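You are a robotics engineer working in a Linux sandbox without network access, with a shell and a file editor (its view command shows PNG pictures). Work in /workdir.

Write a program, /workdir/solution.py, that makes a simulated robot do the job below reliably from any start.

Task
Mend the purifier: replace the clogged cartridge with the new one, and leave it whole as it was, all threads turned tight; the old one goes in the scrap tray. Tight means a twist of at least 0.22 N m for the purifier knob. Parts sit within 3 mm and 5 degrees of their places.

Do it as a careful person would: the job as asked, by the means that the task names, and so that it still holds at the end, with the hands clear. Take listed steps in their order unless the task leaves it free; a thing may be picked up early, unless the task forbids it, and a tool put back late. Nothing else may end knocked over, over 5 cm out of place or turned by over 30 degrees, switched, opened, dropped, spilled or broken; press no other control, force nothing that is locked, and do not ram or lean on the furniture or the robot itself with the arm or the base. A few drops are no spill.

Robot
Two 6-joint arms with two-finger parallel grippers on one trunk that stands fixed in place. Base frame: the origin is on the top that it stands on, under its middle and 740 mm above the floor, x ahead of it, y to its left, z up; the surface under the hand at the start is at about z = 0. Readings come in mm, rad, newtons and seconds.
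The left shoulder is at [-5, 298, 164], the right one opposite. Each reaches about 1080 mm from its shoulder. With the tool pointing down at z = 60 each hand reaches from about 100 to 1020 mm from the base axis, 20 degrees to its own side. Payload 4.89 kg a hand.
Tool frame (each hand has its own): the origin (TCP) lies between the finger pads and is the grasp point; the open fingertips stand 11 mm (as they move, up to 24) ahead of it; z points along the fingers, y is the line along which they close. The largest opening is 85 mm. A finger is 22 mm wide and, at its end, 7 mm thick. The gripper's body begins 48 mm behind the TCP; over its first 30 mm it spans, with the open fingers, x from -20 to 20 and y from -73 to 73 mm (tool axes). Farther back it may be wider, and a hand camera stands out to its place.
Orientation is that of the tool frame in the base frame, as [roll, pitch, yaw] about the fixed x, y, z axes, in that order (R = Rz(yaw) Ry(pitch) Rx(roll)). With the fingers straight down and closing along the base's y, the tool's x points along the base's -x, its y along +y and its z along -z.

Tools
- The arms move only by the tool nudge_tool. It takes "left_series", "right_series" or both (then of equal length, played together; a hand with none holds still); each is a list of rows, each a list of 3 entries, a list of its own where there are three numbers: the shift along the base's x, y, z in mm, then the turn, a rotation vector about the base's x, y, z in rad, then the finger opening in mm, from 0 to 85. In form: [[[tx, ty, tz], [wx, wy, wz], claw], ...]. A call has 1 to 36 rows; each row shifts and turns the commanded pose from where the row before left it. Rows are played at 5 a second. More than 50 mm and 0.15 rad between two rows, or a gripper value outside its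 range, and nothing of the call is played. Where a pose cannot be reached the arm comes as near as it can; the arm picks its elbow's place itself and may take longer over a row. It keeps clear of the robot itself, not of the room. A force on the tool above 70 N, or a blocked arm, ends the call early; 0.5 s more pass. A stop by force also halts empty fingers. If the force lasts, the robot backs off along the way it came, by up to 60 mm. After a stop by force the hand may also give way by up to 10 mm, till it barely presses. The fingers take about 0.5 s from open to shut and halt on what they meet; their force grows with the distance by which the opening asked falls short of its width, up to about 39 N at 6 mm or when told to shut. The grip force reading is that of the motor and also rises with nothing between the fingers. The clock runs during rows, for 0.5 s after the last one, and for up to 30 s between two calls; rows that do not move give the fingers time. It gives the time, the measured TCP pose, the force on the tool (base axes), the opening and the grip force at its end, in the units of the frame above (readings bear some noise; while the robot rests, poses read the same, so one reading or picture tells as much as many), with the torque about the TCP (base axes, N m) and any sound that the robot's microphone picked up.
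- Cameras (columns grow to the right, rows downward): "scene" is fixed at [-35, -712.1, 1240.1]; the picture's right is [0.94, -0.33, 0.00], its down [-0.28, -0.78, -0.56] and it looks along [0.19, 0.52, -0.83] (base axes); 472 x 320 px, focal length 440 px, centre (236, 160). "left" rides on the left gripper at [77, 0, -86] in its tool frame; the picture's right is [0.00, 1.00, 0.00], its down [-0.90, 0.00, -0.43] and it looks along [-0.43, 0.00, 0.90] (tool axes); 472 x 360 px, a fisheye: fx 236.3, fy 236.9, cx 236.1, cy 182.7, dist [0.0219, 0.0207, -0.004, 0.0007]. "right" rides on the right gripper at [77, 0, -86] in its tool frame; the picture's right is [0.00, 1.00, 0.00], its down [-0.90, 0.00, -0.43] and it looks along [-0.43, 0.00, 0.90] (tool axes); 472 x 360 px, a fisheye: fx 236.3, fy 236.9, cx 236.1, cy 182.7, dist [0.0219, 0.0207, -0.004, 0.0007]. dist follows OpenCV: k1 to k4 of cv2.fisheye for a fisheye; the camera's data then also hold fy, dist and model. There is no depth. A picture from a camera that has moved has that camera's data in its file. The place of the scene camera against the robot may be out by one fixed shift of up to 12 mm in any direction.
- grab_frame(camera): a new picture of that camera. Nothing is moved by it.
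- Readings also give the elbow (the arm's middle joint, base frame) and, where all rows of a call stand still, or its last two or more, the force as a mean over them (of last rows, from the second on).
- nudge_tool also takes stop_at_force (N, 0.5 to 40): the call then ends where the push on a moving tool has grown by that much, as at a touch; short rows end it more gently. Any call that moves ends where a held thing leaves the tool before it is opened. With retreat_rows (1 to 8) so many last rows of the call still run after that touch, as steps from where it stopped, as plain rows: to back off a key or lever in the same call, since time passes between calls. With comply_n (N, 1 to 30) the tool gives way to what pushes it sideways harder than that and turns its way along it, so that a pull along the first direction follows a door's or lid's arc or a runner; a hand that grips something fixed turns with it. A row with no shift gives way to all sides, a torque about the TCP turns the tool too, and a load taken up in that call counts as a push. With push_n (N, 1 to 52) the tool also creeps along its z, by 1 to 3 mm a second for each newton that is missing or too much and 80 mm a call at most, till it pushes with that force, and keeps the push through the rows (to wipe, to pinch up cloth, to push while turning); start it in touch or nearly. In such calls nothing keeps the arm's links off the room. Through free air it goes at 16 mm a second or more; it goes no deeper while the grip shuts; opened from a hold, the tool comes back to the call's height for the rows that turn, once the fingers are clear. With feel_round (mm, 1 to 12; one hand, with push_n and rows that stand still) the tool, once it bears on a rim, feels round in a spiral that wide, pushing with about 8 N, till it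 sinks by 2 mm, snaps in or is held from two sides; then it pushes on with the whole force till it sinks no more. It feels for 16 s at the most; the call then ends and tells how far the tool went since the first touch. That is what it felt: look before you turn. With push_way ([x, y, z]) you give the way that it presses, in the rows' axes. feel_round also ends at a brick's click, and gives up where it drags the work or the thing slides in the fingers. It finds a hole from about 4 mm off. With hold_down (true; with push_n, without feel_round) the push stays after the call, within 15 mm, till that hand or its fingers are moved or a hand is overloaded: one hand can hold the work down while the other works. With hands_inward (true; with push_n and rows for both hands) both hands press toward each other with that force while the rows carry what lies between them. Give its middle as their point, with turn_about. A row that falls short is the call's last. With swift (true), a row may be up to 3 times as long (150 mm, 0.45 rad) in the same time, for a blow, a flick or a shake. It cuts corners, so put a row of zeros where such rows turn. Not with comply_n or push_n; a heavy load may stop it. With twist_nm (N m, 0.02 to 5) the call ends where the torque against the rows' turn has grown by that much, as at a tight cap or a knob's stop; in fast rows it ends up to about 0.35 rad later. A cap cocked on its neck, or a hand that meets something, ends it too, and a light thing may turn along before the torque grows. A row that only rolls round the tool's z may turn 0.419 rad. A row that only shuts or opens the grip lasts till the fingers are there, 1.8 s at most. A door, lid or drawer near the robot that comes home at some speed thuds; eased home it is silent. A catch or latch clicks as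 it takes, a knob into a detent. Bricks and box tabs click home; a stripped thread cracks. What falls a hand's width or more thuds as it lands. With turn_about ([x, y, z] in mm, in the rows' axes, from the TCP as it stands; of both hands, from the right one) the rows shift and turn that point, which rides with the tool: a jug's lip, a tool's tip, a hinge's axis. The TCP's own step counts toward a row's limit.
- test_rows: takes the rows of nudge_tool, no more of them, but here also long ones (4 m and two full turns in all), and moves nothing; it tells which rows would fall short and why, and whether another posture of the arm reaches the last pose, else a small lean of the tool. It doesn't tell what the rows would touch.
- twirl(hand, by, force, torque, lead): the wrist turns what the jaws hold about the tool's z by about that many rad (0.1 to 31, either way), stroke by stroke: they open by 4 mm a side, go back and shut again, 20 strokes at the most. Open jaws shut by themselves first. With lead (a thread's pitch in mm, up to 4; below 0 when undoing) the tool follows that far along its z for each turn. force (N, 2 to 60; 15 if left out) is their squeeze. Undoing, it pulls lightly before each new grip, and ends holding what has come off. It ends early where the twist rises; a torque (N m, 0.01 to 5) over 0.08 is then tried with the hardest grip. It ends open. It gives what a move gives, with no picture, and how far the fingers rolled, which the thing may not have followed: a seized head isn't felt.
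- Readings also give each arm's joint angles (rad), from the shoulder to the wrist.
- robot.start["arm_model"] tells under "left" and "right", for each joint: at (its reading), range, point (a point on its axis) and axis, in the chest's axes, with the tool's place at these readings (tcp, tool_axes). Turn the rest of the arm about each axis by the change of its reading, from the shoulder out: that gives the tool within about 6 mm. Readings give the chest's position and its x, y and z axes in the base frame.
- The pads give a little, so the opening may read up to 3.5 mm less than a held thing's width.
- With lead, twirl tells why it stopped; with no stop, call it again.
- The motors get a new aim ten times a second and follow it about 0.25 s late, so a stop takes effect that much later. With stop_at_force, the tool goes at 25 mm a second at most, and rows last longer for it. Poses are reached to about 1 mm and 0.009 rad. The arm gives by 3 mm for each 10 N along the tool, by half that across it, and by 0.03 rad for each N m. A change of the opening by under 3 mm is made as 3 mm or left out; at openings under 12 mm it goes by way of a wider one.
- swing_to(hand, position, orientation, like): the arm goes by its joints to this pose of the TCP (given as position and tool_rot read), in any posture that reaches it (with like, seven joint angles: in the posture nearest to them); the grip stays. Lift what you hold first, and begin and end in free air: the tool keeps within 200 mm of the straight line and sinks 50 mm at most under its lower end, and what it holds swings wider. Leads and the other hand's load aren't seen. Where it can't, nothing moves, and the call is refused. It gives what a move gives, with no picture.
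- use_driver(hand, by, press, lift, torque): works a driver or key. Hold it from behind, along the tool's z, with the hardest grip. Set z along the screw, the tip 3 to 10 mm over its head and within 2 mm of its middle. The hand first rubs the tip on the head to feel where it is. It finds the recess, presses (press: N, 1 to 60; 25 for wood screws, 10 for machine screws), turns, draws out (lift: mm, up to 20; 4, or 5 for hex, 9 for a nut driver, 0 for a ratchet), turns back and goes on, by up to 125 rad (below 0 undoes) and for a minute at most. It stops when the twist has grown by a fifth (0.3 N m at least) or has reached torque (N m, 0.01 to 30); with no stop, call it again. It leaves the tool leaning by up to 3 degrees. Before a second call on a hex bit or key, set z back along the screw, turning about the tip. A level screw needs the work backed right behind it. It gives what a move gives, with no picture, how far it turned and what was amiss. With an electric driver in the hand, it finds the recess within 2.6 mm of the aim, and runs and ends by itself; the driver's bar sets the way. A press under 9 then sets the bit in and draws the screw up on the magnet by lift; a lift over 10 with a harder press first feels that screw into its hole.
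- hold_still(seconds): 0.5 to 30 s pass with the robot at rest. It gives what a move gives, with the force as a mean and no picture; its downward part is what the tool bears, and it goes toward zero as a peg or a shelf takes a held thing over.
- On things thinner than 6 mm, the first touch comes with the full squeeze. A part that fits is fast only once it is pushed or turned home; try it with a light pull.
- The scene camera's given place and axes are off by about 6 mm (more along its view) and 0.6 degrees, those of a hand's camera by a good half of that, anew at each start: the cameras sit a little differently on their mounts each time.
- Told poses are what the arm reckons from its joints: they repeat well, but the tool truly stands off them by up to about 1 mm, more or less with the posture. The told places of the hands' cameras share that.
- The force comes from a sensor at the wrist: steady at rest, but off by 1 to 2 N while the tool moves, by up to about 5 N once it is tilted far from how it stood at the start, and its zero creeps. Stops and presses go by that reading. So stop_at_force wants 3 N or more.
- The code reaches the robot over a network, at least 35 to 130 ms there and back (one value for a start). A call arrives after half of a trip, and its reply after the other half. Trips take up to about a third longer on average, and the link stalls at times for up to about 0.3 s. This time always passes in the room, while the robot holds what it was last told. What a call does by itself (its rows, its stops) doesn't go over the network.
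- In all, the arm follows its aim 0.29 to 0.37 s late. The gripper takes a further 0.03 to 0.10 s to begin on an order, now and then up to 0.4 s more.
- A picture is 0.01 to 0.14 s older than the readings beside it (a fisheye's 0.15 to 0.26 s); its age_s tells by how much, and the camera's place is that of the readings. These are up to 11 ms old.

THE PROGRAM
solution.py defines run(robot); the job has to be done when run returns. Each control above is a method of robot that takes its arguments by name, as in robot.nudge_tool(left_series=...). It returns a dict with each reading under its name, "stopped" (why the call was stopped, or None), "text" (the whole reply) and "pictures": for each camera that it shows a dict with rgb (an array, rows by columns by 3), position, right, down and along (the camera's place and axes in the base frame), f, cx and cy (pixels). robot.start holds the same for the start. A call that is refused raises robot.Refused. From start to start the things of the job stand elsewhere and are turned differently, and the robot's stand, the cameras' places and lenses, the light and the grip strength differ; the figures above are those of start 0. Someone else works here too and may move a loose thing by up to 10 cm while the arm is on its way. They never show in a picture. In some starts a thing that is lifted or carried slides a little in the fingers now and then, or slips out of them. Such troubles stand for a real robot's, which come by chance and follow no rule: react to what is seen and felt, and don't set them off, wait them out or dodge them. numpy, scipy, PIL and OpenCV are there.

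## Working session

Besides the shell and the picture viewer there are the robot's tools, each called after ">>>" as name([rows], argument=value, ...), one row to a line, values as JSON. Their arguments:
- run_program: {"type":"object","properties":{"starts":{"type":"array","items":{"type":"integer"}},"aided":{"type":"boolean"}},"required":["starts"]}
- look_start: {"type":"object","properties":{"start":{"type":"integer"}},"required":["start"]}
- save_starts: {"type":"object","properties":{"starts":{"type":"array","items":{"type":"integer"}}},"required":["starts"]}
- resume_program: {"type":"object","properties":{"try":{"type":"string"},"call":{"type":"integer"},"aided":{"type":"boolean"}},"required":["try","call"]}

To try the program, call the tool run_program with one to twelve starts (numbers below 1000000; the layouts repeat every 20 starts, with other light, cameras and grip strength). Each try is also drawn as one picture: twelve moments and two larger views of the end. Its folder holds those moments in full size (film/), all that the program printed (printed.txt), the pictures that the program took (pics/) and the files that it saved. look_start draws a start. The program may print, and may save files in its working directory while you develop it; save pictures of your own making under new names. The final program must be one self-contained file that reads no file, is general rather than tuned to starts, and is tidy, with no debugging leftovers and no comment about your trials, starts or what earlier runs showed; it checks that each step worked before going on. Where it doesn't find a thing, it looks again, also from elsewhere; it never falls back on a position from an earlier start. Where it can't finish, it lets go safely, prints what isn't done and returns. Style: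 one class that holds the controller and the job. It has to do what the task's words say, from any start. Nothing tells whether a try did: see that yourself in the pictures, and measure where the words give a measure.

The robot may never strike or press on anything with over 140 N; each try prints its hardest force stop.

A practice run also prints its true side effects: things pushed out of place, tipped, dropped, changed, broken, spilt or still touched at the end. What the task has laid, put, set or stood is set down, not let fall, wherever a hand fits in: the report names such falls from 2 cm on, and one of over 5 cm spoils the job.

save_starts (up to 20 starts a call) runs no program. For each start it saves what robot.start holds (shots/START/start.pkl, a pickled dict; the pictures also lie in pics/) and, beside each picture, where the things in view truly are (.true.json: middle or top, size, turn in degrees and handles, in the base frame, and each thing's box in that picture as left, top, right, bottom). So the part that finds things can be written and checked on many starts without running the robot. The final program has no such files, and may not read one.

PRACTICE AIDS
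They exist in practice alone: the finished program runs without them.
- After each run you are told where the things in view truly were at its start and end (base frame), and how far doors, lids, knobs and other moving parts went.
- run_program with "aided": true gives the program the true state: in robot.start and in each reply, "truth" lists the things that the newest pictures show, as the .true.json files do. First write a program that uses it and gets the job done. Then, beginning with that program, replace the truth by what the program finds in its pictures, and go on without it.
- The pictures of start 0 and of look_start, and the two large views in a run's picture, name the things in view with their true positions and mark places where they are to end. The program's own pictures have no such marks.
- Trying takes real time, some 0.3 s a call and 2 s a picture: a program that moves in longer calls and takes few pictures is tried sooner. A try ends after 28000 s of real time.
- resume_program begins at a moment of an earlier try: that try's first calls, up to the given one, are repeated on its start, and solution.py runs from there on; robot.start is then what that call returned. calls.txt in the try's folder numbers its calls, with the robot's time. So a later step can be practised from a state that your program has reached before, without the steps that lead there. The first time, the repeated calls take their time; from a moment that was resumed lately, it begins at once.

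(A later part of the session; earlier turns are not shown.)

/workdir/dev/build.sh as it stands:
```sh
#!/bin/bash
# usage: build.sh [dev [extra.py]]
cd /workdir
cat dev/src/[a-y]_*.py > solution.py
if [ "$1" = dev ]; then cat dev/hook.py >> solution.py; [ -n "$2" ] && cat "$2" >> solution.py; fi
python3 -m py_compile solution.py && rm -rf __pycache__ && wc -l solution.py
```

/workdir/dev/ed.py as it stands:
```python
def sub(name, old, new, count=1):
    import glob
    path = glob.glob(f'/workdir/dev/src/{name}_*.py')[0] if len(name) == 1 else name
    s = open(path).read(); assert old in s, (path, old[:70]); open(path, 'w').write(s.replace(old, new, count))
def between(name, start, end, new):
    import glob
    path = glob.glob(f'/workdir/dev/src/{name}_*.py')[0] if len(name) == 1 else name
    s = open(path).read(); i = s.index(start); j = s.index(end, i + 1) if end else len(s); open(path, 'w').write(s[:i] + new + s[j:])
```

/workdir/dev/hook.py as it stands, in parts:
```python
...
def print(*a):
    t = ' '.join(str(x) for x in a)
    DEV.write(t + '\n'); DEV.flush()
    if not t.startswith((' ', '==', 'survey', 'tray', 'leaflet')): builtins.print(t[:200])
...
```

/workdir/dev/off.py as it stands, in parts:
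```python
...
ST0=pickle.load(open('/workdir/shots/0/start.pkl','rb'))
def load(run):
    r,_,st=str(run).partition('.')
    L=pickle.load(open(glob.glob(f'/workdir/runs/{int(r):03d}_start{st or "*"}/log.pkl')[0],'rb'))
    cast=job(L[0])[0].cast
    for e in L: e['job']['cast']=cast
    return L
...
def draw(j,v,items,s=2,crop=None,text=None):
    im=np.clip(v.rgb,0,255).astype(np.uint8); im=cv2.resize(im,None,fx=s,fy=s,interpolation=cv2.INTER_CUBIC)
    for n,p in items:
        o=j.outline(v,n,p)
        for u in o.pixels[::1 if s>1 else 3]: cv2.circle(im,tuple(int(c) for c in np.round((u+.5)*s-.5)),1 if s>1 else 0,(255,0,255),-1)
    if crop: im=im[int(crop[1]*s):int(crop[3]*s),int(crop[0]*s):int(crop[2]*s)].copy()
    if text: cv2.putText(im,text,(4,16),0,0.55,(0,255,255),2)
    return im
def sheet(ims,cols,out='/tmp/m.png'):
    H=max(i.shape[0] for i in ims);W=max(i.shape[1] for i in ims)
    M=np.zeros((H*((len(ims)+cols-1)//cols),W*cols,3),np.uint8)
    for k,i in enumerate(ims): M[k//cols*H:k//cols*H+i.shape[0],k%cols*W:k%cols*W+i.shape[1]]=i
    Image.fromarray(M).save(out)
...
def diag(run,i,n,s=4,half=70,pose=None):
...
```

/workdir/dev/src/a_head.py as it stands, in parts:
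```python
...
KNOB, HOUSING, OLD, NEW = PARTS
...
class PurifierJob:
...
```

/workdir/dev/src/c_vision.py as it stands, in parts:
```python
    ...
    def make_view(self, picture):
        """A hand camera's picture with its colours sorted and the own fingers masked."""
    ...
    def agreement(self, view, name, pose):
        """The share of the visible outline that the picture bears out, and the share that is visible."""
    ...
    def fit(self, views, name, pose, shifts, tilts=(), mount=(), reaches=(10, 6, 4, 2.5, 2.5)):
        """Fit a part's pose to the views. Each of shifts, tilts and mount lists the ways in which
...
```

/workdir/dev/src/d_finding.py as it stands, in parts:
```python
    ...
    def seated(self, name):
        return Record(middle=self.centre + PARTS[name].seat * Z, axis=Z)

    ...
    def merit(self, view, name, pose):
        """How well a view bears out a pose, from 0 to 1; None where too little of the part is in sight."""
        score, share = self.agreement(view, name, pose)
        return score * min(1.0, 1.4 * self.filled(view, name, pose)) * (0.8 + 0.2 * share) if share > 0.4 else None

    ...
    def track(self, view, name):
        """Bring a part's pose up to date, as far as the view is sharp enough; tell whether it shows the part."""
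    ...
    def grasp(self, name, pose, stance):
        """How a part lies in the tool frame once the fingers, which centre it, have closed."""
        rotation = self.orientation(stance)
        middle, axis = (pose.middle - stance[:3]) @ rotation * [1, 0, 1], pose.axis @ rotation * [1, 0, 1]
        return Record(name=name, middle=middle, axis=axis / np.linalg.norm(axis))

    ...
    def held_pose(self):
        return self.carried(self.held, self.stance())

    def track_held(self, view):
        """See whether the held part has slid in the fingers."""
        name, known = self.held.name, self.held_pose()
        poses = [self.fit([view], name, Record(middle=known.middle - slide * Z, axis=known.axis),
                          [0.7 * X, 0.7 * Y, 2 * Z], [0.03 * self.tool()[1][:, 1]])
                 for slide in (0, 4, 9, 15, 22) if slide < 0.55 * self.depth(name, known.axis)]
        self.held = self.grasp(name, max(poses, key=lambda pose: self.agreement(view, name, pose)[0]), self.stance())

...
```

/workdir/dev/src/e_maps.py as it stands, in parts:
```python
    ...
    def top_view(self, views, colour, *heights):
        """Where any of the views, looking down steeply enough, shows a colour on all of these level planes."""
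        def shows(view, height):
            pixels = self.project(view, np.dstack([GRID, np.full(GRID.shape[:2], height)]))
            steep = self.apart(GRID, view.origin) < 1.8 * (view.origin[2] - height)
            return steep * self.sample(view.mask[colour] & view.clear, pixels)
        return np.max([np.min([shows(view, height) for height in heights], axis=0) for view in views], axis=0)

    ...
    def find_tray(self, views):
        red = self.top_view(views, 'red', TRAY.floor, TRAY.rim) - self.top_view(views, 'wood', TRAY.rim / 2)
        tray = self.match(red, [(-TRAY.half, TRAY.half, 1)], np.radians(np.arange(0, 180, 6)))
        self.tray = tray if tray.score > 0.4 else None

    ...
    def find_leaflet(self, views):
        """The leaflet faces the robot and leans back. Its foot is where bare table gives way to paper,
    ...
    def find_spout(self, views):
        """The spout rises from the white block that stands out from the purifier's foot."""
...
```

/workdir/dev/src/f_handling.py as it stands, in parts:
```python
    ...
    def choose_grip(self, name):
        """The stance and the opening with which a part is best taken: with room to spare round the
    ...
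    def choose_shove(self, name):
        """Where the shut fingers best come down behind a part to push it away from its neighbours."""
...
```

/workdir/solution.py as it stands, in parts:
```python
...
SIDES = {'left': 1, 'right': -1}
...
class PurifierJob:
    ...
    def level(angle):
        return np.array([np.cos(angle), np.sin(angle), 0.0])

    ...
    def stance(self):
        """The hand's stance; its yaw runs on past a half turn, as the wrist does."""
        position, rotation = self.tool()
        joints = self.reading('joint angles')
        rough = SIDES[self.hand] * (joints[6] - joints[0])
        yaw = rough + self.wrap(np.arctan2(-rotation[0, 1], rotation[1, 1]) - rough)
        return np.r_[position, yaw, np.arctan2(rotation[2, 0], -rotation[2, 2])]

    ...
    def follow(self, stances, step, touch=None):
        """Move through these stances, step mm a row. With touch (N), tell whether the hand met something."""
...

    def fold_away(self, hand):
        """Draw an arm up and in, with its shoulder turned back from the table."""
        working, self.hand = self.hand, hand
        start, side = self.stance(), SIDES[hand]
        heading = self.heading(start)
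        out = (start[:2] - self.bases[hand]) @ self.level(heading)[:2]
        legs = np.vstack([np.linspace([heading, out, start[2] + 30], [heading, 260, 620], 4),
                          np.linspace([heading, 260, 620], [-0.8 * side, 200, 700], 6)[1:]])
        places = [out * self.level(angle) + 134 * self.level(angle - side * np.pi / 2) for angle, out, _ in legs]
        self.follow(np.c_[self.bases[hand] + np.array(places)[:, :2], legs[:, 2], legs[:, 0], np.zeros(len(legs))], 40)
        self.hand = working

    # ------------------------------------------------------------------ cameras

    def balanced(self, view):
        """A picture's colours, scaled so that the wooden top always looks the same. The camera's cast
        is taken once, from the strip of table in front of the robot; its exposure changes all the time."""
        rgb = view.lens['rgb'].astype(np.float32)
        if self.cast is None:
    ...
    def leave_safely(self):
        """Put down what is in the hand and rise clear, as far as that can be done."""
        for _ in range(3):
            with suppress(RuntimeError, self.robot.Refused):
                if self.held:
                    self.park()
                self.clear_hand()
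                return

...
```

```bash
cd /workdir/dev && python3 - <<'E'
from ed import *
between('b','    def fold_away(self',None,'''    def fold_away(self, hand):
        """Draw an arm up and in, with its shoulder turned back from the table."""
        working, self.hand = self.hand, hand
        start, side = self.stance(), SIDES[hand]
        heading = self.heading(start)
        out = (start[:2] - self.bases[hand]) @ self.level(heading)[:2]
        legs = np.vstack([np.linspace([heading, out, start[2] + 30], [heading, 260, 620], 4),
                          np.linspace([heading, 260, 620], [-0.8 * side, 200, 700], 6)[1:]])
        stances = []
        for angle, out, height in legs:
            offset = out * self.level(angle) + 134 * self.level(angle - side * np.pi / 2)
            stances.append(np.r_[self.bases[hand] + offset[:2], height, angle, 0])
        try:
            self.follow(stances, 40)
        finally:
            self.hand = working

''')
sub('g',"with suppress(RuntimeError, self.robot.Refused):","with suppress(RuntimeError, LookupError, self.robot.Refused):")
E
cd ..; dev/build.sh; grep -n -i "trial\|debug\|earlier\|start [0-9]\|run [0-9]\|truth\|open(" solution.py; grep -n -B2 "^    # ------" solution.py | grep -c "^[0-9]*-$"; sed -n 1118,1318p solution.py
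```

```text
1318 solution.py
536:        return [pose for pose in poses if self.is_open(pose.middle) and self.filled(view, name, pose) > 0.2]
554:        return self.is_open(pose.middle) and not overlaps and -8 < gap < 35
771:    def is_open(self, place):
11
    def twirl(self, by, **options):
        self.state = self.robot.twirl(hand=self.hand, by=by, force=35, lead=float(np.sign(by) * LEAD), **options)
        self.claw = float(self.reading('grip_width'))
        return self.state['stopped'] or ''

    def unscrew(self):
        for _ in range(6):
            if 'come off' in self.twirl(-31):
                return
        raise RuntimeError('the knob does not come off')

    def over_rod(self, swing=0):
        """Carry the held part to just over the rod and line it up; gives the stance that would seat it."""
        name, yaw = self.held.name, self.heading(self.centre) + swing
        hover = self.centre + (ROD_TOP + PARTS[name].height / 2 + 12) * Z
        self.travel(self.stance_for(self.held, hover + 16 * Z, yaw))
        for _ in range(3):
            self.settle(self.stance_for(self.held, hover, yaw))
            self.observe()
            if self.apart(self.stance_for(self.held, hover, yaw), self.stance()) < 0.8:
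                break
        return self.stance_for(self.held, self.seated(name).middle, yaw)

    def insert(self):
        """Slide the held cartridge or housing down the rod and press it home."""
        name, home = self.held.name, self.over_rod()
        for _ in range(4):
            depths = (-22, 8) if self.stance()[2] > home[2] + 25 else (8,)
            self.follow([home - depth * RISE for depth in depths], 5, touch=5)
            if self.stance()[2] < home[2] + 5:
                break
            self.pause(3, push_n=10, feel_round=5)
            self.pause(5, push_n=10, comply_n=2)
            home[:2] = self.stance()[:2]
        else:
            self.lift_off_rod()
            raise RuntimeError(f'the {name} does not go onto its seat')
        self.pause(4, push_n=12)
        self.let_go(self.seated(name))
        self.check_seated(name)

    def check_seated(self, name):
        pose = self.poses[name]
        if not self.on_rod(pose) or abs(pose.middle[2] - PARTS[name].seat) > 5:
            raise RuntimeError(f'the {name} does not sit in its place')

    def catches_thread(self, feel):
        """Set the held knob on the rod and turn it; tell whether it then withstands a light pull."""
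        if not self.follow([self.over_rod(2.2)], 1, touch=3):
            raise RuntimeError('the knob did not meet the rod')
        if feel:
            self.pause(3, push_n=5, feel_round=4)
        self.pause(5, push_n=5, comply_n=2)
        self.play([(STILL, -0.25 * Z)] * 16, push_n=5, twist_nm=0.2)
        resting = self.stance()
        if caught := self.follow([resting + 10 * RISE], 2, touch=8):
            self.follow([resting + RISE], 2)
        return caught

    def start_thread(self):
        if not (self.catches_thread(feel=False) or self.catches_thread(feel=True)):
            self.park()
            raise RuntimeError('the knob did not catch its thread')
        self.poses[KNOB], self.held = self.seated(KNOB), None

    def tighten(self):
        """Turn the knob until it takes the full twist once more without going any further."""
        for _ in range(8):
            if 'twist' in self.twirl(31, torque=TWIST) and abs(self.state['fingers rolled']) < 0.3:
                break
        else:
            raise RuntimeError('the knob does not come tight')
        self.follow([self.stance() + 65 * RISE], 20)
        self.observe()
        self.check_seated(KNOB)

    # ------------------------------------------------------------------ the steps of the job

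    def survey(self):
        self.fold_away('right')
        views = self.find_purifier()
        self.table |= self.top_view(views, 'wood', 0) > 0.5
        self.find_spout(views[-6:])
        self.find_leaflet(views)
        self.find_tray(views)
        if cartridge := self.detect(views[-6:], NEW):
            self.poses[NEW] = cartridge
        self.locate_tray()
        self.locate(NEW)
        return True

    def locate_tray(self):
        for stance in self.lookouts(self.centre):
            if self.tray:
                return
            self.travel(stance)
            self.observe()
        raise LookupError('the scrap tray is nowhere to be seen')

    def set_aside(self, name):
        """Tell whether a part rests on the table, clear of purifier and tray; if not, bring it there."""
        place = self.centre if self.held else self.locate(name).middle
        if self.apart(place, self.centre) > FOOT.radius + PARTS[name].radius and not self.in_tray(place):
            return True
        self.take(name)
        self.park()
        return False

    def scrap(self):
        self.locate_tray()
        self.take(OLD)
        release = self.release(self.held, self.tray_spots())
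        if not release:
            self.park()
            return False
        self.set_down(release)
        return self.in_tray(self.poses[OLD].middle, 15)

    def take_upright(self, name):
        """Take a part, and tell whether it is held from above. If not, it is put down nearer to upright."""
        self.take(name)
        if not self.changes(self.held):
            return True
        self.park()
        return False

    def put_in(self, name):
        if upright := self.take_upright(name):
            self.insert()
        return upright

    def screw_on(self):
        if upright := self.take_upright(KNOB):
            self.start_thread()
            self.tighten()
        return upright

    def look_over(self):
        """Rise clear of the work, and see that the clogged cartridge is still in the tray."""
        if not self.held:
            self.travel(np.r_[self.centre[:2], 340, self.heading(self.centre) + 1.6, 0])
            self.observe()
            self.locate_tray()
            if self.in_tray(self.locate(OLD).middle):
                return True
        self.scrap()
        return False

    def clear_hand(self):
        """After a setback, rise from whatever the hand was at, turning a little if the arm is in its own way."""
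        if not self.held:
            self.grip(max(self.reading('grip_width'), self.claw, 60))
        risen = self.stance() + (15 if self.held else 70 if self.stance()[2] < 280 else 0) * RISE
        turned = (risen + [0, 0, 0, swing, 0] for swing in (0, 0.2, -0.2, 0.4, -0.4))
        self.follow([next((stance for stance in turned if not self.shortfalls([stance])), risen)], 15)

    def attempt(self, step, *arguments):
        """Repeat a step until it tells that it is done."""
        troubled = False
        for _ in range(12):
            try:
                if troubled:
                    troubled = False
                    self.clear_hand()
                if step(*arguments):
                    return
            except (RuntimeError, self.robot.Refused) as setback:
                print(f'Setback: {setback}.')
                troubled = True
        raise LookupError('twelve tries came to nothing')

    def leave_safely(self):
        """Put down what is in the hand and rise clear, as far as that can be done."""
        for _ in range(3):
            with suppress(RuntimeError, LookupError, self.robot.Refused):
                if self.held:
                    self.park()
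                self.clear_hand()
                return

    def run(self):
        steps = [('find the things', self.survey),
                 ('take the knob off', self.set_aside, KNOB),
                 ('take the housing off', self.set_aside, HOUSING),
                 ('put the clogged cartridge in the tray', self.scrap),
                 ('fit the new cartridge', self.put_in, NEW),
                 ('put the housing back', self.put_in, HOUSING),
                 ('screw the knob tight', self.screw_on),
                 ('look the work over', self.look_over)]
        try:
            while steps:
                self.attempt(*steps[0][1:])
                steps.pop(0)
            print('The purifier is mended.')
        except LookupError as reason:
            self.leave_safely()
            print(f'Stopped: {reason}. Not done: {", ".join(step[0] for step in steps)}.')


def run(robot):
    PurifierJob(robot).run()
```

>>> run_program(starts=[100,101,102,103,104,105,106,107,108,109,110,111])

```text
start 100: the program ran to its end; ended at 668 s after 195 calls; force stops 0; side effects: none; picture: runs/028_start100/film.png
truly, at the start (base frame, mm): new cartridge middle [203.0, -279.0, 48.0], turned 102.0 degrees; purifier housing middle [235.0, -130.0, 78.0], turned -90.0 degrees; purifier knob middle [235.0, -130.0, 142.0], turned -90.0 degrees; scrap tray top [175.0, 227.0, 4.0], turned 120.0 degrees; purifier leaflet middle [556.0, 43.0, 133.0], turned -83.0 degrees
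truly, at the end (base frame, mm): purifier housing middle [234.0, -129.0, 78.0], turned -91.0 degrees; purifier knob middle [235.0, -130.0, 142.0], turned 16.0 degrees; clogged cartridge middle [176.0, 226.0, 52.0], turned 178.0 degrees; scrap tray top [175.0, 227.0, 4.0], turned 120.0 degrees; purifier leaflet middle [556.0, 43.0, 133.0], turned -83.0 degrees
Setback: the knob slipped from the fingers.
The purifier is mended.

start 101: the program ran to its end; ended at 652 s after 192 calls; force stops 0; side effects: none; picture: runs/028_start101/film.png
truly, at the start (base frame, mm): new cartridge middle [223.0, -220.0, 48.0], turned -175.0 degrees; purifier housing middle [185.0, -130.0, 78.0], turned -90.0 degrees; purifier knob middle [185.0, -130.0, 142.0], turned -90.0 degrees; scrap tray top [161.0, 109.0, 4.0], turned 53.0 degrees; purifier leaflet middle [478.0, 140.0, 133.0], turned -108.0 degrees
truly, at the end (base frame, mm): purifier housing middle [185.0, -130.0, 78.0], turned -90.0 degrees; purifier knob middle [185.0, -130.0, 142.0], turned 26.0 degrees; clogged cartridge middle [159.0, 112.0, 52.0], turned 60.0 degrees; scrap tray top [161.0, 109.0, 4.0], turned 53.0 degrees; scrap tray middle [161.0, 109.0, 15.0], turned -127.0 degrees
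The purifier is mended.

start 102: the program ran to its end; ended at 789 s after 372 calls; force stops 4, the hardest at 70 N; side effects: none; picture: runs/028_start102/film.png
truly, at the start (base frame, mm): new cartridge middle [337.0, -324.0, 48.0], turned -69.0 degrees; purifier housing middle [235.0, -80.0, 78.0], turned -90.0 degrees; purifier knob middle [235.0, -80.0, 142.0], turned -90.0 degrees; scrap tray top [299.0, 278.0, 4.0], turned 90.0 degrees; purifier leaflet middle [514.0, 156.0, 133.0], turned -89.0 degrees
truly, at the end (base frame, mm): new cartridge middle [293.0, -163.0, 32.0], turned -103.0 degrees; purifier housing middle [334.0, 31.0, 54.0], turned -90.0 degrees; purifier knob middle [132.0, -180.0, 10.0], turned -82.0 degrees; clogged cartridge middle [302.0, 279.0, 52.0], turned -94.0 degrees; scrap tray top [299.0, 278.0, 4.0], turned 90.0 degrees; purifier leaflet middle [514.0, 156.0, 133.0], turned -89.0 degrees; scrap tray middle [299.0, 278.0, 15.0], turned -90.0 degrees
Setback: the new cartridge slipped from the fingers.
Setback: the new cartridge does not sit in its place.
Setback: the new cartridge is not where it seemed to be.
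Setback: the arm did not get where it was sent (it fell short).
Setback: the arm did not get where it was sent (it fell short).
Setback: the new cartridge is not where it seemed to be.
Setback: the arm did not get where it was sent (stopped in row 17 (left hand): the force on the tool passed its limit at 70 N (the readings are from after the stop); the commanded pose is now the measured one).
Setback: the arm did not get where it was sent (stopped in row 4 (left hand): the force on the tool passed its limit at 70 N (the readings are from after the stop); the commanded pose is now the measured one).
Setback: the arm did not get where it was sent (it fell short).
Setback: the arm did not get where it was sent (it fell short).
Setback: the arm did not get where it was sent (stopped in row 6 (left hand): the force on the tool passed its limit at 70 N (the readings are from after the stop); the commanded pose is now the measured one).
Setback: the arm did not get where it was sent (stopped in row 4 (left hand): the force on the tool passed its limit at 70 N (the readings are from after the stop); the commanded pose is now the measured one).
Stopped: twelve tries came to nothing. Not done: fit the new cartridge, put the housing back, screw the knob tight, look the work over.

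start 103: the program ran to its end; ended at 660 s after 210 calls; force stops 0; side effects: none; picture: runs/028_start103/film.png
truly, at the start (base frame, mm): new cartridge middle [294.0, -176.0, 48.0], turned 86.0 degrees; purifier housing middle [235.0, -80.0, 78.0], turned -90.0 degrees; purifier knob middle [235.0, -80.0, 142.0], turned -90.0 degrees; scrap tray top [215.0, 195.0, 4.0], turned 122.0 degrees; purifier leaflet middle [536.0, -34.0, 133.0], turned -71.0 degrees
truly, at the end (base frame, mm): purifier housing middle [236.0, -81.0, 78.0], turned -90.0 degrees; purifier knob middle [235.0, -80.0, 142.0], turned 30.0 degrees; clogged cartridge middle [215.0, 194.0, 52.0], turned -165.0 degrees; scrap tray top [215.0, 195.0, 4.0], turned 122.0 degrees; purifier leaflet middle [536.0, -34.0, 133.0], turned -71.0 degrees; scrap tray middle [215.0, 195.0, 15.0], turned -58.0 degrees
The purifier is mended.

start 104: the program ran to its end; ended at 700 s after 210 calls; force stops 0; side effects: none; picture: runs/028_start104/film.png
truly, at the start (base frame, mm): new cartridge middle [198.0, -412.0, 48.0], turned 36.0 degrees; purifier housing middle [235.0, -130.0, 78.0], turned -90.0 degrees; purifier knob middle [235.0, -130.0, 142.0], turned -90.0 degrees; scrap tray top [312.0, 156.0, 4.0], turned 93.0 degrees; purifier leaflet middle [555.0, 18.0, 133.0], turned -90.0 degrees
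truly, at the end (base frame, mm): purifier housing middle [235.0, -131.0, 78.0], turned -91.0 degrees; purifier knob middle [235.0, -130.0, 142.0], turned 28.0 degrees; clogged cartridge middle [314.0, 154.0, 52.0], turned -90.0 degrees; scrap tray top [312.0, 156.0, 4.0], turned 93.0 degrees; purifier leaflet middle [555.0, 18.0, 133.0], turned -90.0 degrees; scrap tray middle [312.0, 156.0, 15.0], turned -87.0 degrees
The purifier is mended.

start 105: the program ran to its end; ended at 651 s after 200 calls; force stops 0; side effects: none; picture: runs/028_start105/film.png
truly, at the start (base frame, mm): new cartridge middle [166.0, -200.0, 48.0], turned -126.0 degrees; purifier housing middle [285.0, -80.0, 78.0], turned -90.0 degrees; purifier knob middle [285.0, -80.0, 142.0], turned -90.0 degrees; scrap tray top [283.0, 277.0, 4.0], turned 71.0 degrees; purifier leaflet middle [658.0, 3.0, 133.0], turned -88.0 degrees; scrap tray middle [283.0, 277.0, 15.0], turned -109.0 degrees
truly, at the end (base frame, mm): purifier housing middle [285.0, -81.0, 78.0], turned -90.0 degrees; purifier knob middle [285.0, -80.0, 142.0], turned 28.0 degrees; clogged cartridge middle [285.0, 274.0, 52.0], turned -90.0 degrees; scrap tray top [283.0, 277.0, 4.0], turned 71.0 degrees
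The purifier is mended.

start 106: the program ran to its end; ended at 710 s after 225 calls; force stops 0; side effects: none; picture: runs/028_start106/film.png
truly, at the start (base frame, mm): new cartridge middle [205.0, -169.0, 48.0], turned -97.0 degrees; purifier housing middle [285.0, -30.0, 78.0], turned -90.0 degrees; purifier knob middle [285.0, -30.0, 142.0], turned -90.0 degrees; scrap tray top [219.0, 173.0, 4.0], turned 78.0 degrees; purifier leaflet middle [547.0, 19.0, 133.0], turned -100.0 degrees
truly, at the end (base frame, mm): purifier housing middle [285.0, -30.0, 78.0], turned -90.0 degrees; purifier knob middle [285.0, -30.0, 142.0], turned -45.0 degrees; clogged cartridge middle [222.0, 172.0, 52.0], turned -166.0 degrees; scrap tray top [219.0, 173.0, 4.0], turned 78.0 degrees; purifier leaflet middle [547.0, 19.0, 133.0], turned -100.0 degrees; scrap tray middle [219.0, 173.0, 15.0], turned -102.0 degrees
Setback: the knob slipped from the fingers.
The purifier is mended.

start 107: the program ran to its end; ended at 703 s after 226 calls; force stops 0; side effects: none; picture: runs/028_start107/film.png
truly, at the start (base frame, mm): new cartridge middle [265.0, -168.0, 48.0], turned -91.0 degrees; purifier housing middle [185.0, -80.0, 78.0], turned -90.0 degrees; purifier knob middle [185.0, -80.0, 142.0], turned -90.0 degrees; scrap tray top [201.0, 283.0, 4.0], turned 81.0 degrees; purifier leaflet middle [543.0, 2.0, 133.0], turned -86.0 degrees
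truly, at the end (base frame, mm): purifier housing middle [185.0, -80.0, 78.0], turned -95.0 degrees; purifier knob middle [185.0, -80.0, 142.0], turned 24.0 degrees; clogged cartridge middle [199.0, 285.0, 52.0], turned 95.0 degrees; scrap tray top [201.0, 283.0, 4.0], turned 81.0 degrees; purifier leaflet middle [543.0, 2.0, 133.0], turned -86.0 degrees
Setback: the knob is no longer between the fingers.
The purifier is mended.

start 108: the program ran to its end; ended at 674 s after 218 calls; force stops 0; side effects: none; picture: runs/028_start108/film.png
truly, at the start (base frame, mm): new cartridge middle [186.0, -401.0, 48.0], turned 67.0 degrees; purifier housing middle [285.0, -130.0, 78.0], turned -90.0 degrees; purifier knob middle [285.0, -130.0, 142.0], turned -90.0 degrees; scrap tray top [252.0, 232.0, 4.0], turned 86.0 degrees; purifier leaflet middle [629.0, 45.0, 133.0], turned -103.0 degrees
truly, at the end (base frame, mm): purifier housing middle [286.0, -130.0, 78.0], turned 65.0 degrees; purifier knob middle [285.0, -130.0, 142.0], turned 26.0 degrees; clogged cartridge middle [253.0, 231.0, 52.0], turned -90.0 degrees; scrap tray top [252.0, 232.0, 4.0], turned 86.0 degrees
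The purifier is mended.

start 109: the program ran to its end; ended at 815 s after 301 calls; force stops 0; side effects: none; picture: runs/028_start109/film.png
truly, at the start (base frame, mm): new cartridge middle [137.0, -231.0, 48.0], turned -102.0 degrees; purifier housing middle [285.0, -30.0, 78.0], turned -90.0 degrees; purifier knob middle [285.0, -30.0, 142.0], turned -90.0 degrees; scrap tray top [263.0, 345.0, 4.0], turned 86.0 degrees; purifier leaflet middle [546.0, 215.0, 133.0], turned -83.0 degrees
truly, at the end (base frame, mm): purifier housing middle [286.0, -30.0, 78.0], turned -90.0 degrees; purifier knob middle [285.0, -30.0, 142.0], turned -66.0 degrees; clogged cartridge middle [263.0, 347.0, 52.0], turned -166.0 degrees; scrap tray top [263.0, 345.0, 4.0], turned 86.0 degrees; purifier leaflet middle [546.0, 215.0, 133.0], turned -83.0 degrees
Setback: the new cartridge slipped from the fingers.
Setback: the knob slipped from the fingers.
The purifier is mended.

start 110: the program ran to its end; ended at 651 s after 201 calls; force stops 0; side effects: none; picture: runs/028_start110/film.png
truly, at the start (base frame, mm): new cartridge middle [276.0, -368.0, 48.0], turned -115.0 degrees; purifier housing middle [185.0, -80.0, 78.0], turned -90.0 degrees; purifier knob middle [185.0, -80.0, 142.0], turned -90.0 degrees; scrap tray top [186.0, 185.0, 4.0], turned 88.0 degrees; purifier leaflet middle [539.0, 3.0, 133.0], turned -88.0 degrees
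truly, at the end (base frame, mm): purifier housing middle [184.0, -80.0, 78.0], turned -90.0 degrees; purifier knob middle [185.0, -80.0, 142.0], turned 29.0 degrees; clogged cartridge middle [188.0, 183.0, 52.0], turned -166.0 degrees; scrap tray top [186.0, 185.0, 4.0], turned 88.0 degrees; scrap tray middle [186.0, 185.0, 15.0], turned -92.0 degrees; purifier leaflet middle [539.0, 3.0, 133.0], turned -88.0 degrees
The purifier is mended.

start 111: the program ran to its end; ended at 763 s after 248 calls; force stops 0; side effects: none; picture: runs/028_start111/film.png
truly, at the start (base frame, mm): new cartridge middle [230.0, -283.0, 48.0], turned -125.0 degrees; purifier housing middle [285.0, -130.0, 78.0], turned -90.0 degrees; purifier knob middle [285.0, -130.0, 142.0], turned -90.0 degrees; scrap tray top [237.0, 196.0, 4.0], turned 122.0 degrees; purifier leaflet middle [577.0, 72.0, 133.0], turned -87.0 degrees
truly, at the end (base frame, mm): purifier housing middle [286.0, -130.0, 78.0], turned -98.0 degrees; purifier knob middle [285.0, -130.0, 142.0], turned 6.0 degrees; clogged cartridge middle [253.0, 204.0, 52.0], turned -90.0 degrees; scrap tray top [237.0, 196.0, 4.0], turned 122.0 degrees; purifier leaflet middle [577.0, 72.0, 133.0], turned -87.0 degrees
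Setback: the knob slipped from the fingers.
The purifier is mended.
```

View /workdir/runs/028_start102/film.png

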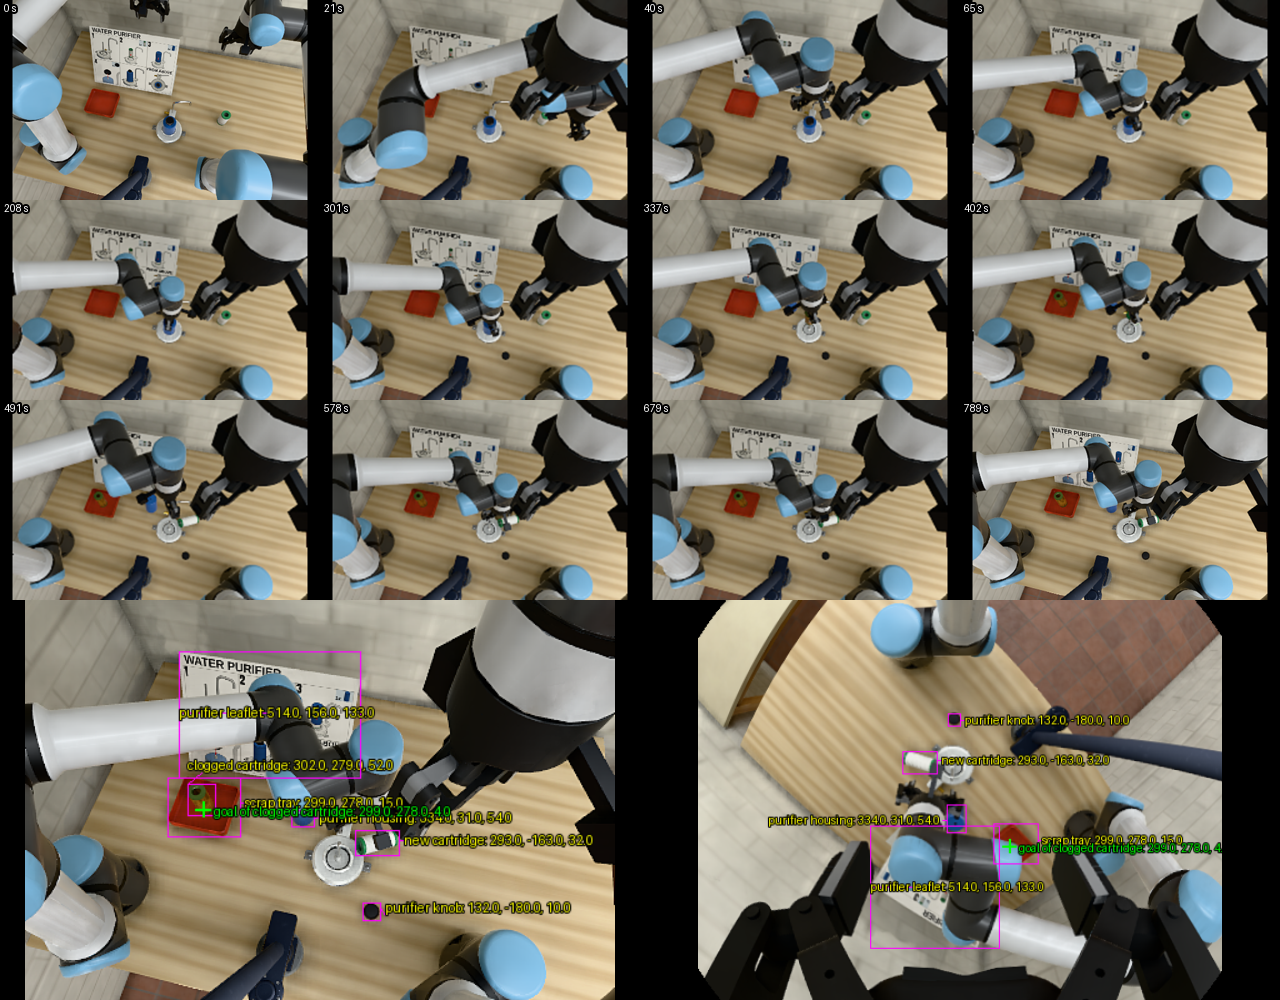

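```bash
cd /workdir/runs/028_start102 && ls; ls pics | wc -l; ls pics | head -4; sed -n 1,3p calls.txt | cut -c1-300; grep -n -v test_rows calls.txt | sed -n 120,135p | cut -c1-200
```

```text
calls.txt
film
film.png
pics
printed.txt
solution.py
124
000_left.json
000_left.png
000_right.json
000_right.png
1 4.7 s nudge_tool
2 10.0 s nudge_tool
3 10.9 s nudge_tool
136:136 386.2 s grab_frame
137:137 389.8 s nudge_tool
138:138 390.7 s nudge_tool
139:139 390.7 s grab_frame
140:140 391.7 s nudge_tool
141:141 392.6 s nudge_tool
142:142 393.5 s nudge_tool
143:143 395.2 s nudge_tool
144:144 396.5 s nudge_tool
145:145 397.4 s nudge_tool
146:146 397.4 s grab_frame
147:147 400.8 s nudge_tool
148:148 401.9 s nudge_tool
149:149 403.0 s nudge_tool
150:150 403.9 s nudge_tool
151:151 404.8 s nudge_tool
```

```bash
cd /workdir/runs/028_start102 && ls pics/*left.png | tr '\n' ' ' | sed 's/pics\///g; s/_left.png//g'; echo; grep grab_frame calls.txt | awk '{printf "%s@%s ", $1, $2}'; echo; python3 - <<'E'
import glob,json,cv2,numpy as np
fs=sorted(glob.glob('pics/*_left.png'))[1:]
calls=[l.split() for l in open('calls.txt') if 'grab_frame' in l]
ims=[]
for k,(f,c) in enumerate(zip(fs,calls)):
    d=json.load(open(f[:-3]+'json')); A=np.column_stack([d['right'],d['down'],d['along']])
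    C=np.array([[0,1,0],[-.9,0,-.43],[-.43,0,.9]]).T; R=A@np.linalg.inv(C); tcp=np.array(d['position'])-R@[77,0,-86]
    if k>=26:
        print(k,c[0],c[1],tcp.round(),'yaw %.2f pitch %.2f'%(np.arctan2(-R[0,1],R[1,1]),np.arctan2(R[2,0],-R[2,2])))
        im=cv2.resize(cv2.imread(f),None,fx=.7,fy=.7); cv2.putText(im,str(k),(4,20),0,.7,(0,255,255),2); ims.append(im)
ims=ims[:16]
cv2.imwrite('/tmp/m.png',np.vstack([np.hstack(ims[i:i+4]) for i in range(0,16,4)]))
E
```

```text
000 005 009 013 017 021 025 028 032 035 039 042 048 052 062 066 072 077 080 087 091 097 109 112 119 123 128 134 137 142 150 155 158 165 172 175 188 196 206 211 214 220 229 235 244 250 258 267 273 285 298 307 313 322 327 337 342 352 360 369 
4@11.0 7@15.4 10@20.9 13@28.2 16@33.6 19@40.8 22@43.6 25@51.9 28@54.6 31@59.9 34@62.6 39@68.8 42@73.4 49@274.6 53@282.1 58@289.9 63@295.5 66@300.2 72@307.4 76@312.2 81@320.3 93@326.2 96@330.8 102@338.0 106@344.8 111@352.2 116@362.4 119@366.9 124@371.9 131@381.1 136@386.2 139@390.7 146@397.4 152@404.9 155@407.3 167@448.2 175@458.5 184@478.4 189@484.3 192@488.6 197@495.6 206@513.4 211@520.8 220@540.4 225@547.4 233@554.7 242@572.5 247@579.4 259@602.6 271@620.7 280@638.1 285@645.5 294@665.3 299@672.5 308@693.8 313@700.9 322@720.5 330@730.9 339@750.9 
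26 116 362.4 [ 334. -323.  150.] yaw -0.98 pitch 0.00
27 119 366.9 [ 335. -321.   86.] yaw -0.98 pitch -0.00
28 124 371.9 [ 335. -321.  111.] yaw -0.98 pitch 0.00
29 131 381.1 [ 244. -183.  340.] yaw -1.06 pitch 0.00
30 136 386.2 [ 242. -211.  151.] yaw -0.98 pitch -0.00
31 139 390.7 [ 241. -212.   85.] yaw -0.98 pitch 0.00
32 146 397.4 [ 241. -211.  111.] yaw -0.98 pitch 0.01
33 152 404.9 [234. -80. 237.] yaw -0.98 pitch 0.02
34 155 407.3 [235. -82. 258.] yaw -0.98 pitch 0.08
35 167 448.2 [245. -95. 174.] yaw -0.98 pitch 0.10
36 175 458.5 [ 257. -109.  152.] yaw -2.58 pitch 0.00
37 184 478.4 [ 325. -215.  140.] yaw -1.03 pitch 0.30
38 189 484.3 [228. -64. 141.] yaw -1.00 pitch -0.79
39 192 488.6 [229. -63. 340.] yaw -0.97 pitch -0.00
40 197 495.6 [ 258. -109.  157.] yaw 0.56 pitch 0.00
41 206 513.4 [ 329. -223.  140.] yaw -1.00 pitch 0.55
42 211 520.8 [ 259. -111.  149.] yaw -2.62 pitch -0.00
43 220 540.4 [ 328. -224.  140.] yaw -1.03 pitch 0.55
44 225 547.4 [ 260. -109.  148.] yaw 0.49 pitch 0.00
45 233 554.7 [ 258. -113.  151.] yaw 0.58 pitch -0.01
46 242 572.5 [ 330. -223.  140.] yaw -0.99 pitch 0.55
47 247 579.4 [ 261. -110.  149.] yaw 0.49 pitch -0.00
48 259 602.6 [ 256. -112.  150.] yaw -2.56 pitch 0.01
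49 271 620.7 [ 261. -112.  150.] yaw -2.59 pitch 0.01
50 280 638.1 [ 329. -223.  140.] yaw -1.04 pitch 0.55
51 285 645.5 [ 257. -112.  149.] yaw 0.64 pitch -0.00
52 294 665.3 [ 332. -220.  140.] yaw -1.00 pitch 0.56
53 299 672.5 [ 259. -111.  149.] yaw -2.62 pitch 0.00
54 308 693.8 [ 327. -224.  139.] yaw -1.03 pitch 0.56
55 313 700.9 [ 262. -111.  150.] yaw 0.49 pitch -0.00
56 322 720.5 [ 324. -225.  141.] yaw -0.99 pitch 0.55
57 330 730.9 [ 261. -111.  149.] yaw -2.65 pitch -0.01
58 339 750.9 [ 327. -225.  140.] yaw -1.03 pitch 0.55
```

View /tmp/m.png

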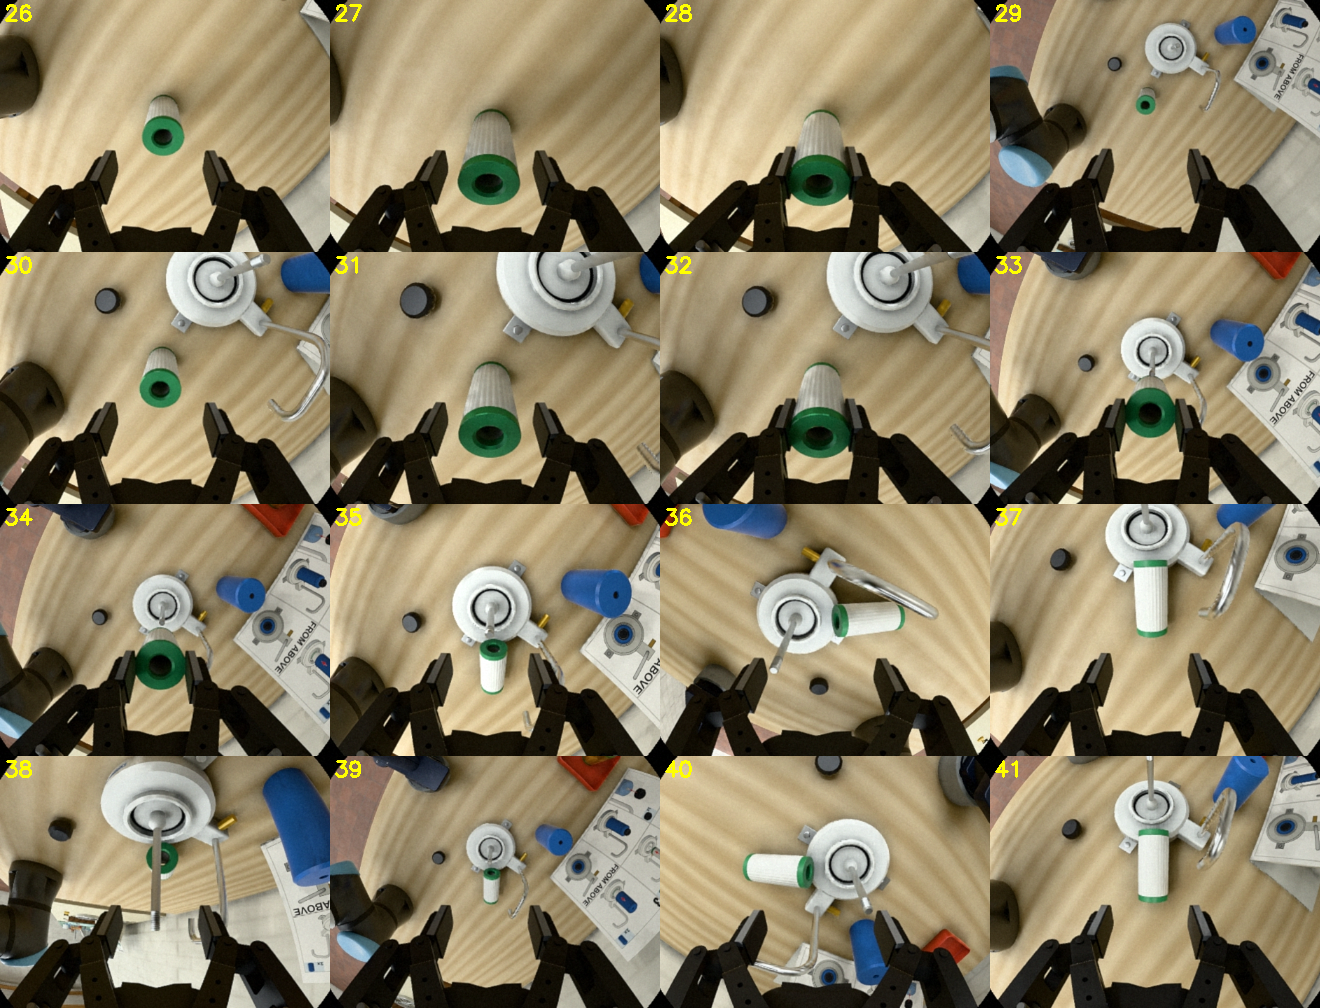

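```bash
cd /workdir/dev && cat > unaided.py <<'E'
"""rebuild a job from the pictures of a clean run"""
from off import *
import json
def pics(d):
    out=[]
    for f in sorted(glob.glob(f'/workdir/runs/{d}/pics/*_left.png'))[1:]:
        p=json.load(open(f[:-3]+'json')); p['rgb']=np.array(Image.open(f).convert('RGB'))
        A=np.column_stack([p['right'],p['down'],p['along']]); out.append((p,A))
    # the first look is taken with the tool straight down: that gives the mount as told
    return out
class Replay:
    def __init__(s,d):
        s.P=pics(d); s.j=j=PurifierJob(Record(start=ST0))
        st=json.load(open(f'/workdir/runs/{d}/pics/000_left.json')); A=np.column_stack([st['right'],st['down'],st['along']])
        R0=np.diag([1.,-1,-1])@np.diag([-1.,-1,1]); s.C=R0.T@A
        s.off=np.array([77,0,-86.])
    def at(s,k,w=85):
        p,A=s.P[k]; u,_,vt=np.linalg.svd(A@np.linalg.inv(s.C)); R=u@vt; tcp=np.array(p['position'])-R@s.off
        yaw=np.arctan2(-R[0,1],R[1,1])
        s.j.state={**ST0,'left_position':tcp,'left_tool_rot':Rotation.from_matrix(R).as_euler('xyz'),'left_grip_width':w,'left_joint angles':[0,0,0,0,0,0,yaw],'right_joint angles':[-.8,0,0,0,0,0,0]}
        return s.j.make_view(p)
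    def survey(s,centre,n=11):
        j=s.j; V=[s.at(k) for k in range(n)]; pose=Record(middle=np.r_[centre,78.],axis=Z)
        for _ in range(3):
            j.centre=pose.middle*[1,1,0]; j.poses={x:j.seated(x) for x in (KNOB,HOUSING,OLD)}
            pose=j.fit(V[-6:],HOUSING,pose,[20*X,20*Y],mount=np.diag([4,4,4,.008,.008,.008]))
        j.table|=j.top_view(V,'wood',0)>.5; j.find_spout(V[-6:]); j.find_leaflet(V); j.find_tray(V); j.can_reach=lambda x: True
E
cat > t.py <<'E'
from unaided import *
r=Replay('028_start102'); r.survey([235,-80]); j=r.j
print(j.centre,j.mount,np.degrees(j.spout)); j.poses={}
v=r.at(31,69); j.track(v,NEW); print(j.poses); j.held=j.grasp(NEW,j.poses.pop(NEW),j.stance()); ims=[]
for k in (32,33,34,34):
    v=r.at(k,41); j.track_held(v); p=j.held_pose(); print(k,j.stance(),j.held.middle,j.held.axis,j.agreement(v,NEW,p))
    ims.append(draw(j,v,[(NEW,p)],4,(180,140,290,310),str(k)))
sheet(ims[:3],3)
j.held=None; j.poses={}
for k in (25,29): 
    v=r.at(k)
    for n in (KNOB,HOUSING,OLD): j.track(v,n)
for k in range(35,59):
    v=r.at(k,62); ok=j.track(v,NEW); p=j.poses.get(NEW); print(k,ok,p and (p.middle,p.axis,round(j.merit(v,NEW,p) or 0,2)))
    if k in(36,37,40,41) and p:
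        g=j.choose_grip(NEW); s=j.choose_shove(NEW); print('    grip',g and (g.stance,g.opening),'shove',s and (s.stance,s.push))
E
python3 t.py
```

```text
[233.87 -79.35   0.  ] [ 4.21 -0.34 -3.02  0.    0.    0.  ] 354.0
{'new cartridge': namespace(middle=array([ 241.9 , -212.17,   47.5 ]), axis=array([0., 0., 1.]))}
32 [ 241.16 -211.09  110.74   -0.98    0.01] [-0.99 -0.   36.67] [ 0.02  0.   -1.  ] (np.float32(0.7955006), np.float64(0.5625))
33 [233.52 -79.38 237.12  -0.98   0.02] [-1.61  0.   57.37] [ 0.08  0.   -1.  ] (np.float32(0.47830883), np.float64(0.5902777777777778))
34 [235.33 -81.52 257.96  -0.98   0.08] [-2.63  0.   58.28] [ 0.09  0.   -1.  ] (np.float32(0.5060662), np.float64(0.5902777777777778))
34 [235.33 -81.52 257.96  -0.98   0.08] [-3.56  0.   58.73] [ 0.1   0.   -0.99] (np.float32(0.5179688), np.float64(0.5902777777777778))
35 True (array([ 289.53, -159.59,   37.93]), array([-0.51,  0.81,  0.3 ]), np.float64(0.85))
36 True (array([ 292.08, -163.17,   33.06]), array([-0.49,  0.82,  0.29]), np.float64(0.86))
    grip None shove (array([ 262.15, -112.91,   82.64,   -2.6 ,    0.  ]), array([ 30.7 , -51.55,   0.  ,   0.  ,   0.  ]))
37 True (array([ 291.36, -161.92,   33.16]), array([-0.5 ,  0.8 ,  0.34]), np.float64(0.92))
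    grip None shove (array([ 260.35, -112.31,   84.41,   -2.58,    0.  ]), array([ 31.8 , -50.88,   0.  ,   0.  ,   0.  ]))
38 False (array([ 291.36, -161.92,   33.16]), array([-0.5 ,  0.8 ,  0.34]), np.float64(0.07))
39 True (array([ 291.36, -161.92,   33.16]), array([-0.5 ,  0.8 ,  0.34]), np.float64(0.85))
40 True (array([ 290.62, -163.22,   33.61]), array([-0.52,  0.8 ,  0.3 ]), np.float64(0.9))
    grip None shove (array([ 258.81, -114.13,   83.42,   -2.57,    0.  ]), array([ 32.63, -50.35,   0.  ,   0.  ,   0.  ]))
41 True (array([ 291.44, -161.78,   33.46]), array([-0.51,  0.82,  0.27]), np.float64(0.89))
    grip None shove (array([ 260.36, -112.22,   81.88,   -2.58,    0.  ]), array([ 31.88, -50.83,   0.  ,   0.  ,   0.  ]))
42 True (array([ 291.76, -162.99,   32.31]), array([-0.49,  0.82,  0.29]), np.float64(0.79))
43 True (array([ 291.08, -161.8 ,   33.17]), array([-0.51,  0.82,  0.26]), np.float64(0.91))
44 True (array([ 289.84, -162.96,   34.64]), array([-0.52,  0.8 ,  0.31]), np.float64(0.9))
45 True (array([ 290.67, -163.3 ,   33.18]), array([-0.52,  0.8 ,  0.3 ]), np.float64(0.9))
46 True (array([ 291.4 , -161.79,   33.16]), array([-0.51,  0.82,  0.26]), np.float64(0.89))
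47 True (array([ 290.27, -163.14,   34.34]), array([-0.52,  0.8 ,  0.3 ]), np.float64(0.9))
48 True (array([ 292.24, -162.66,   33.23]), array([-0.49,  0.82,  0.3 ]), np.float64(0.89))
49 True (array([ 291.77, -163.15,   32.19]), array([-0.49,  0.82,  0.29]), np.float64(0.79))
50 True (array([ 291.37, -161.91,   33.44]), array([-0.51,  0.82,  0.26]), np.float64(0.9))
51 True (array([ 290.42, -163.4 ,   33.8 ]), array([-0.52,  0.8 ,  0.3 ]), np.float64(0.9))
52 True (array([ 291.13, -161.89,   33.5 ]), array([-0.51,  0.82,  0.27]), np.float64(0.9))
53 True (array([ 292.15, -162.94,   32.49]), array([-0.49,  0.82,  0.3 ]), np.float64(0.8))
54 True (array([ 291.24, -161.9 ,   33.8 ]), array([-0.51,  0.82,  0.27]), np.float64(0.9))
55 True (array([ 290.13, -163.12,   34.  ]), array([-0.52,  0.8 ,  0.3 ]), np.float64(0.91))
56 True (array([ 291.34, -161.64,   33.68]), array([-0.51,  0.82,  0.27]), np.float64(0.9))
57 True (array([ 292.04, -162.88,   32.54]), array([-0.49,  0.82,  0.29]), np.float64(0.77))
58 True (array([ 291.11, -161.94,   33.92]), array([-0.51,  0.82,  0.26]), np.float64(0.9))
```

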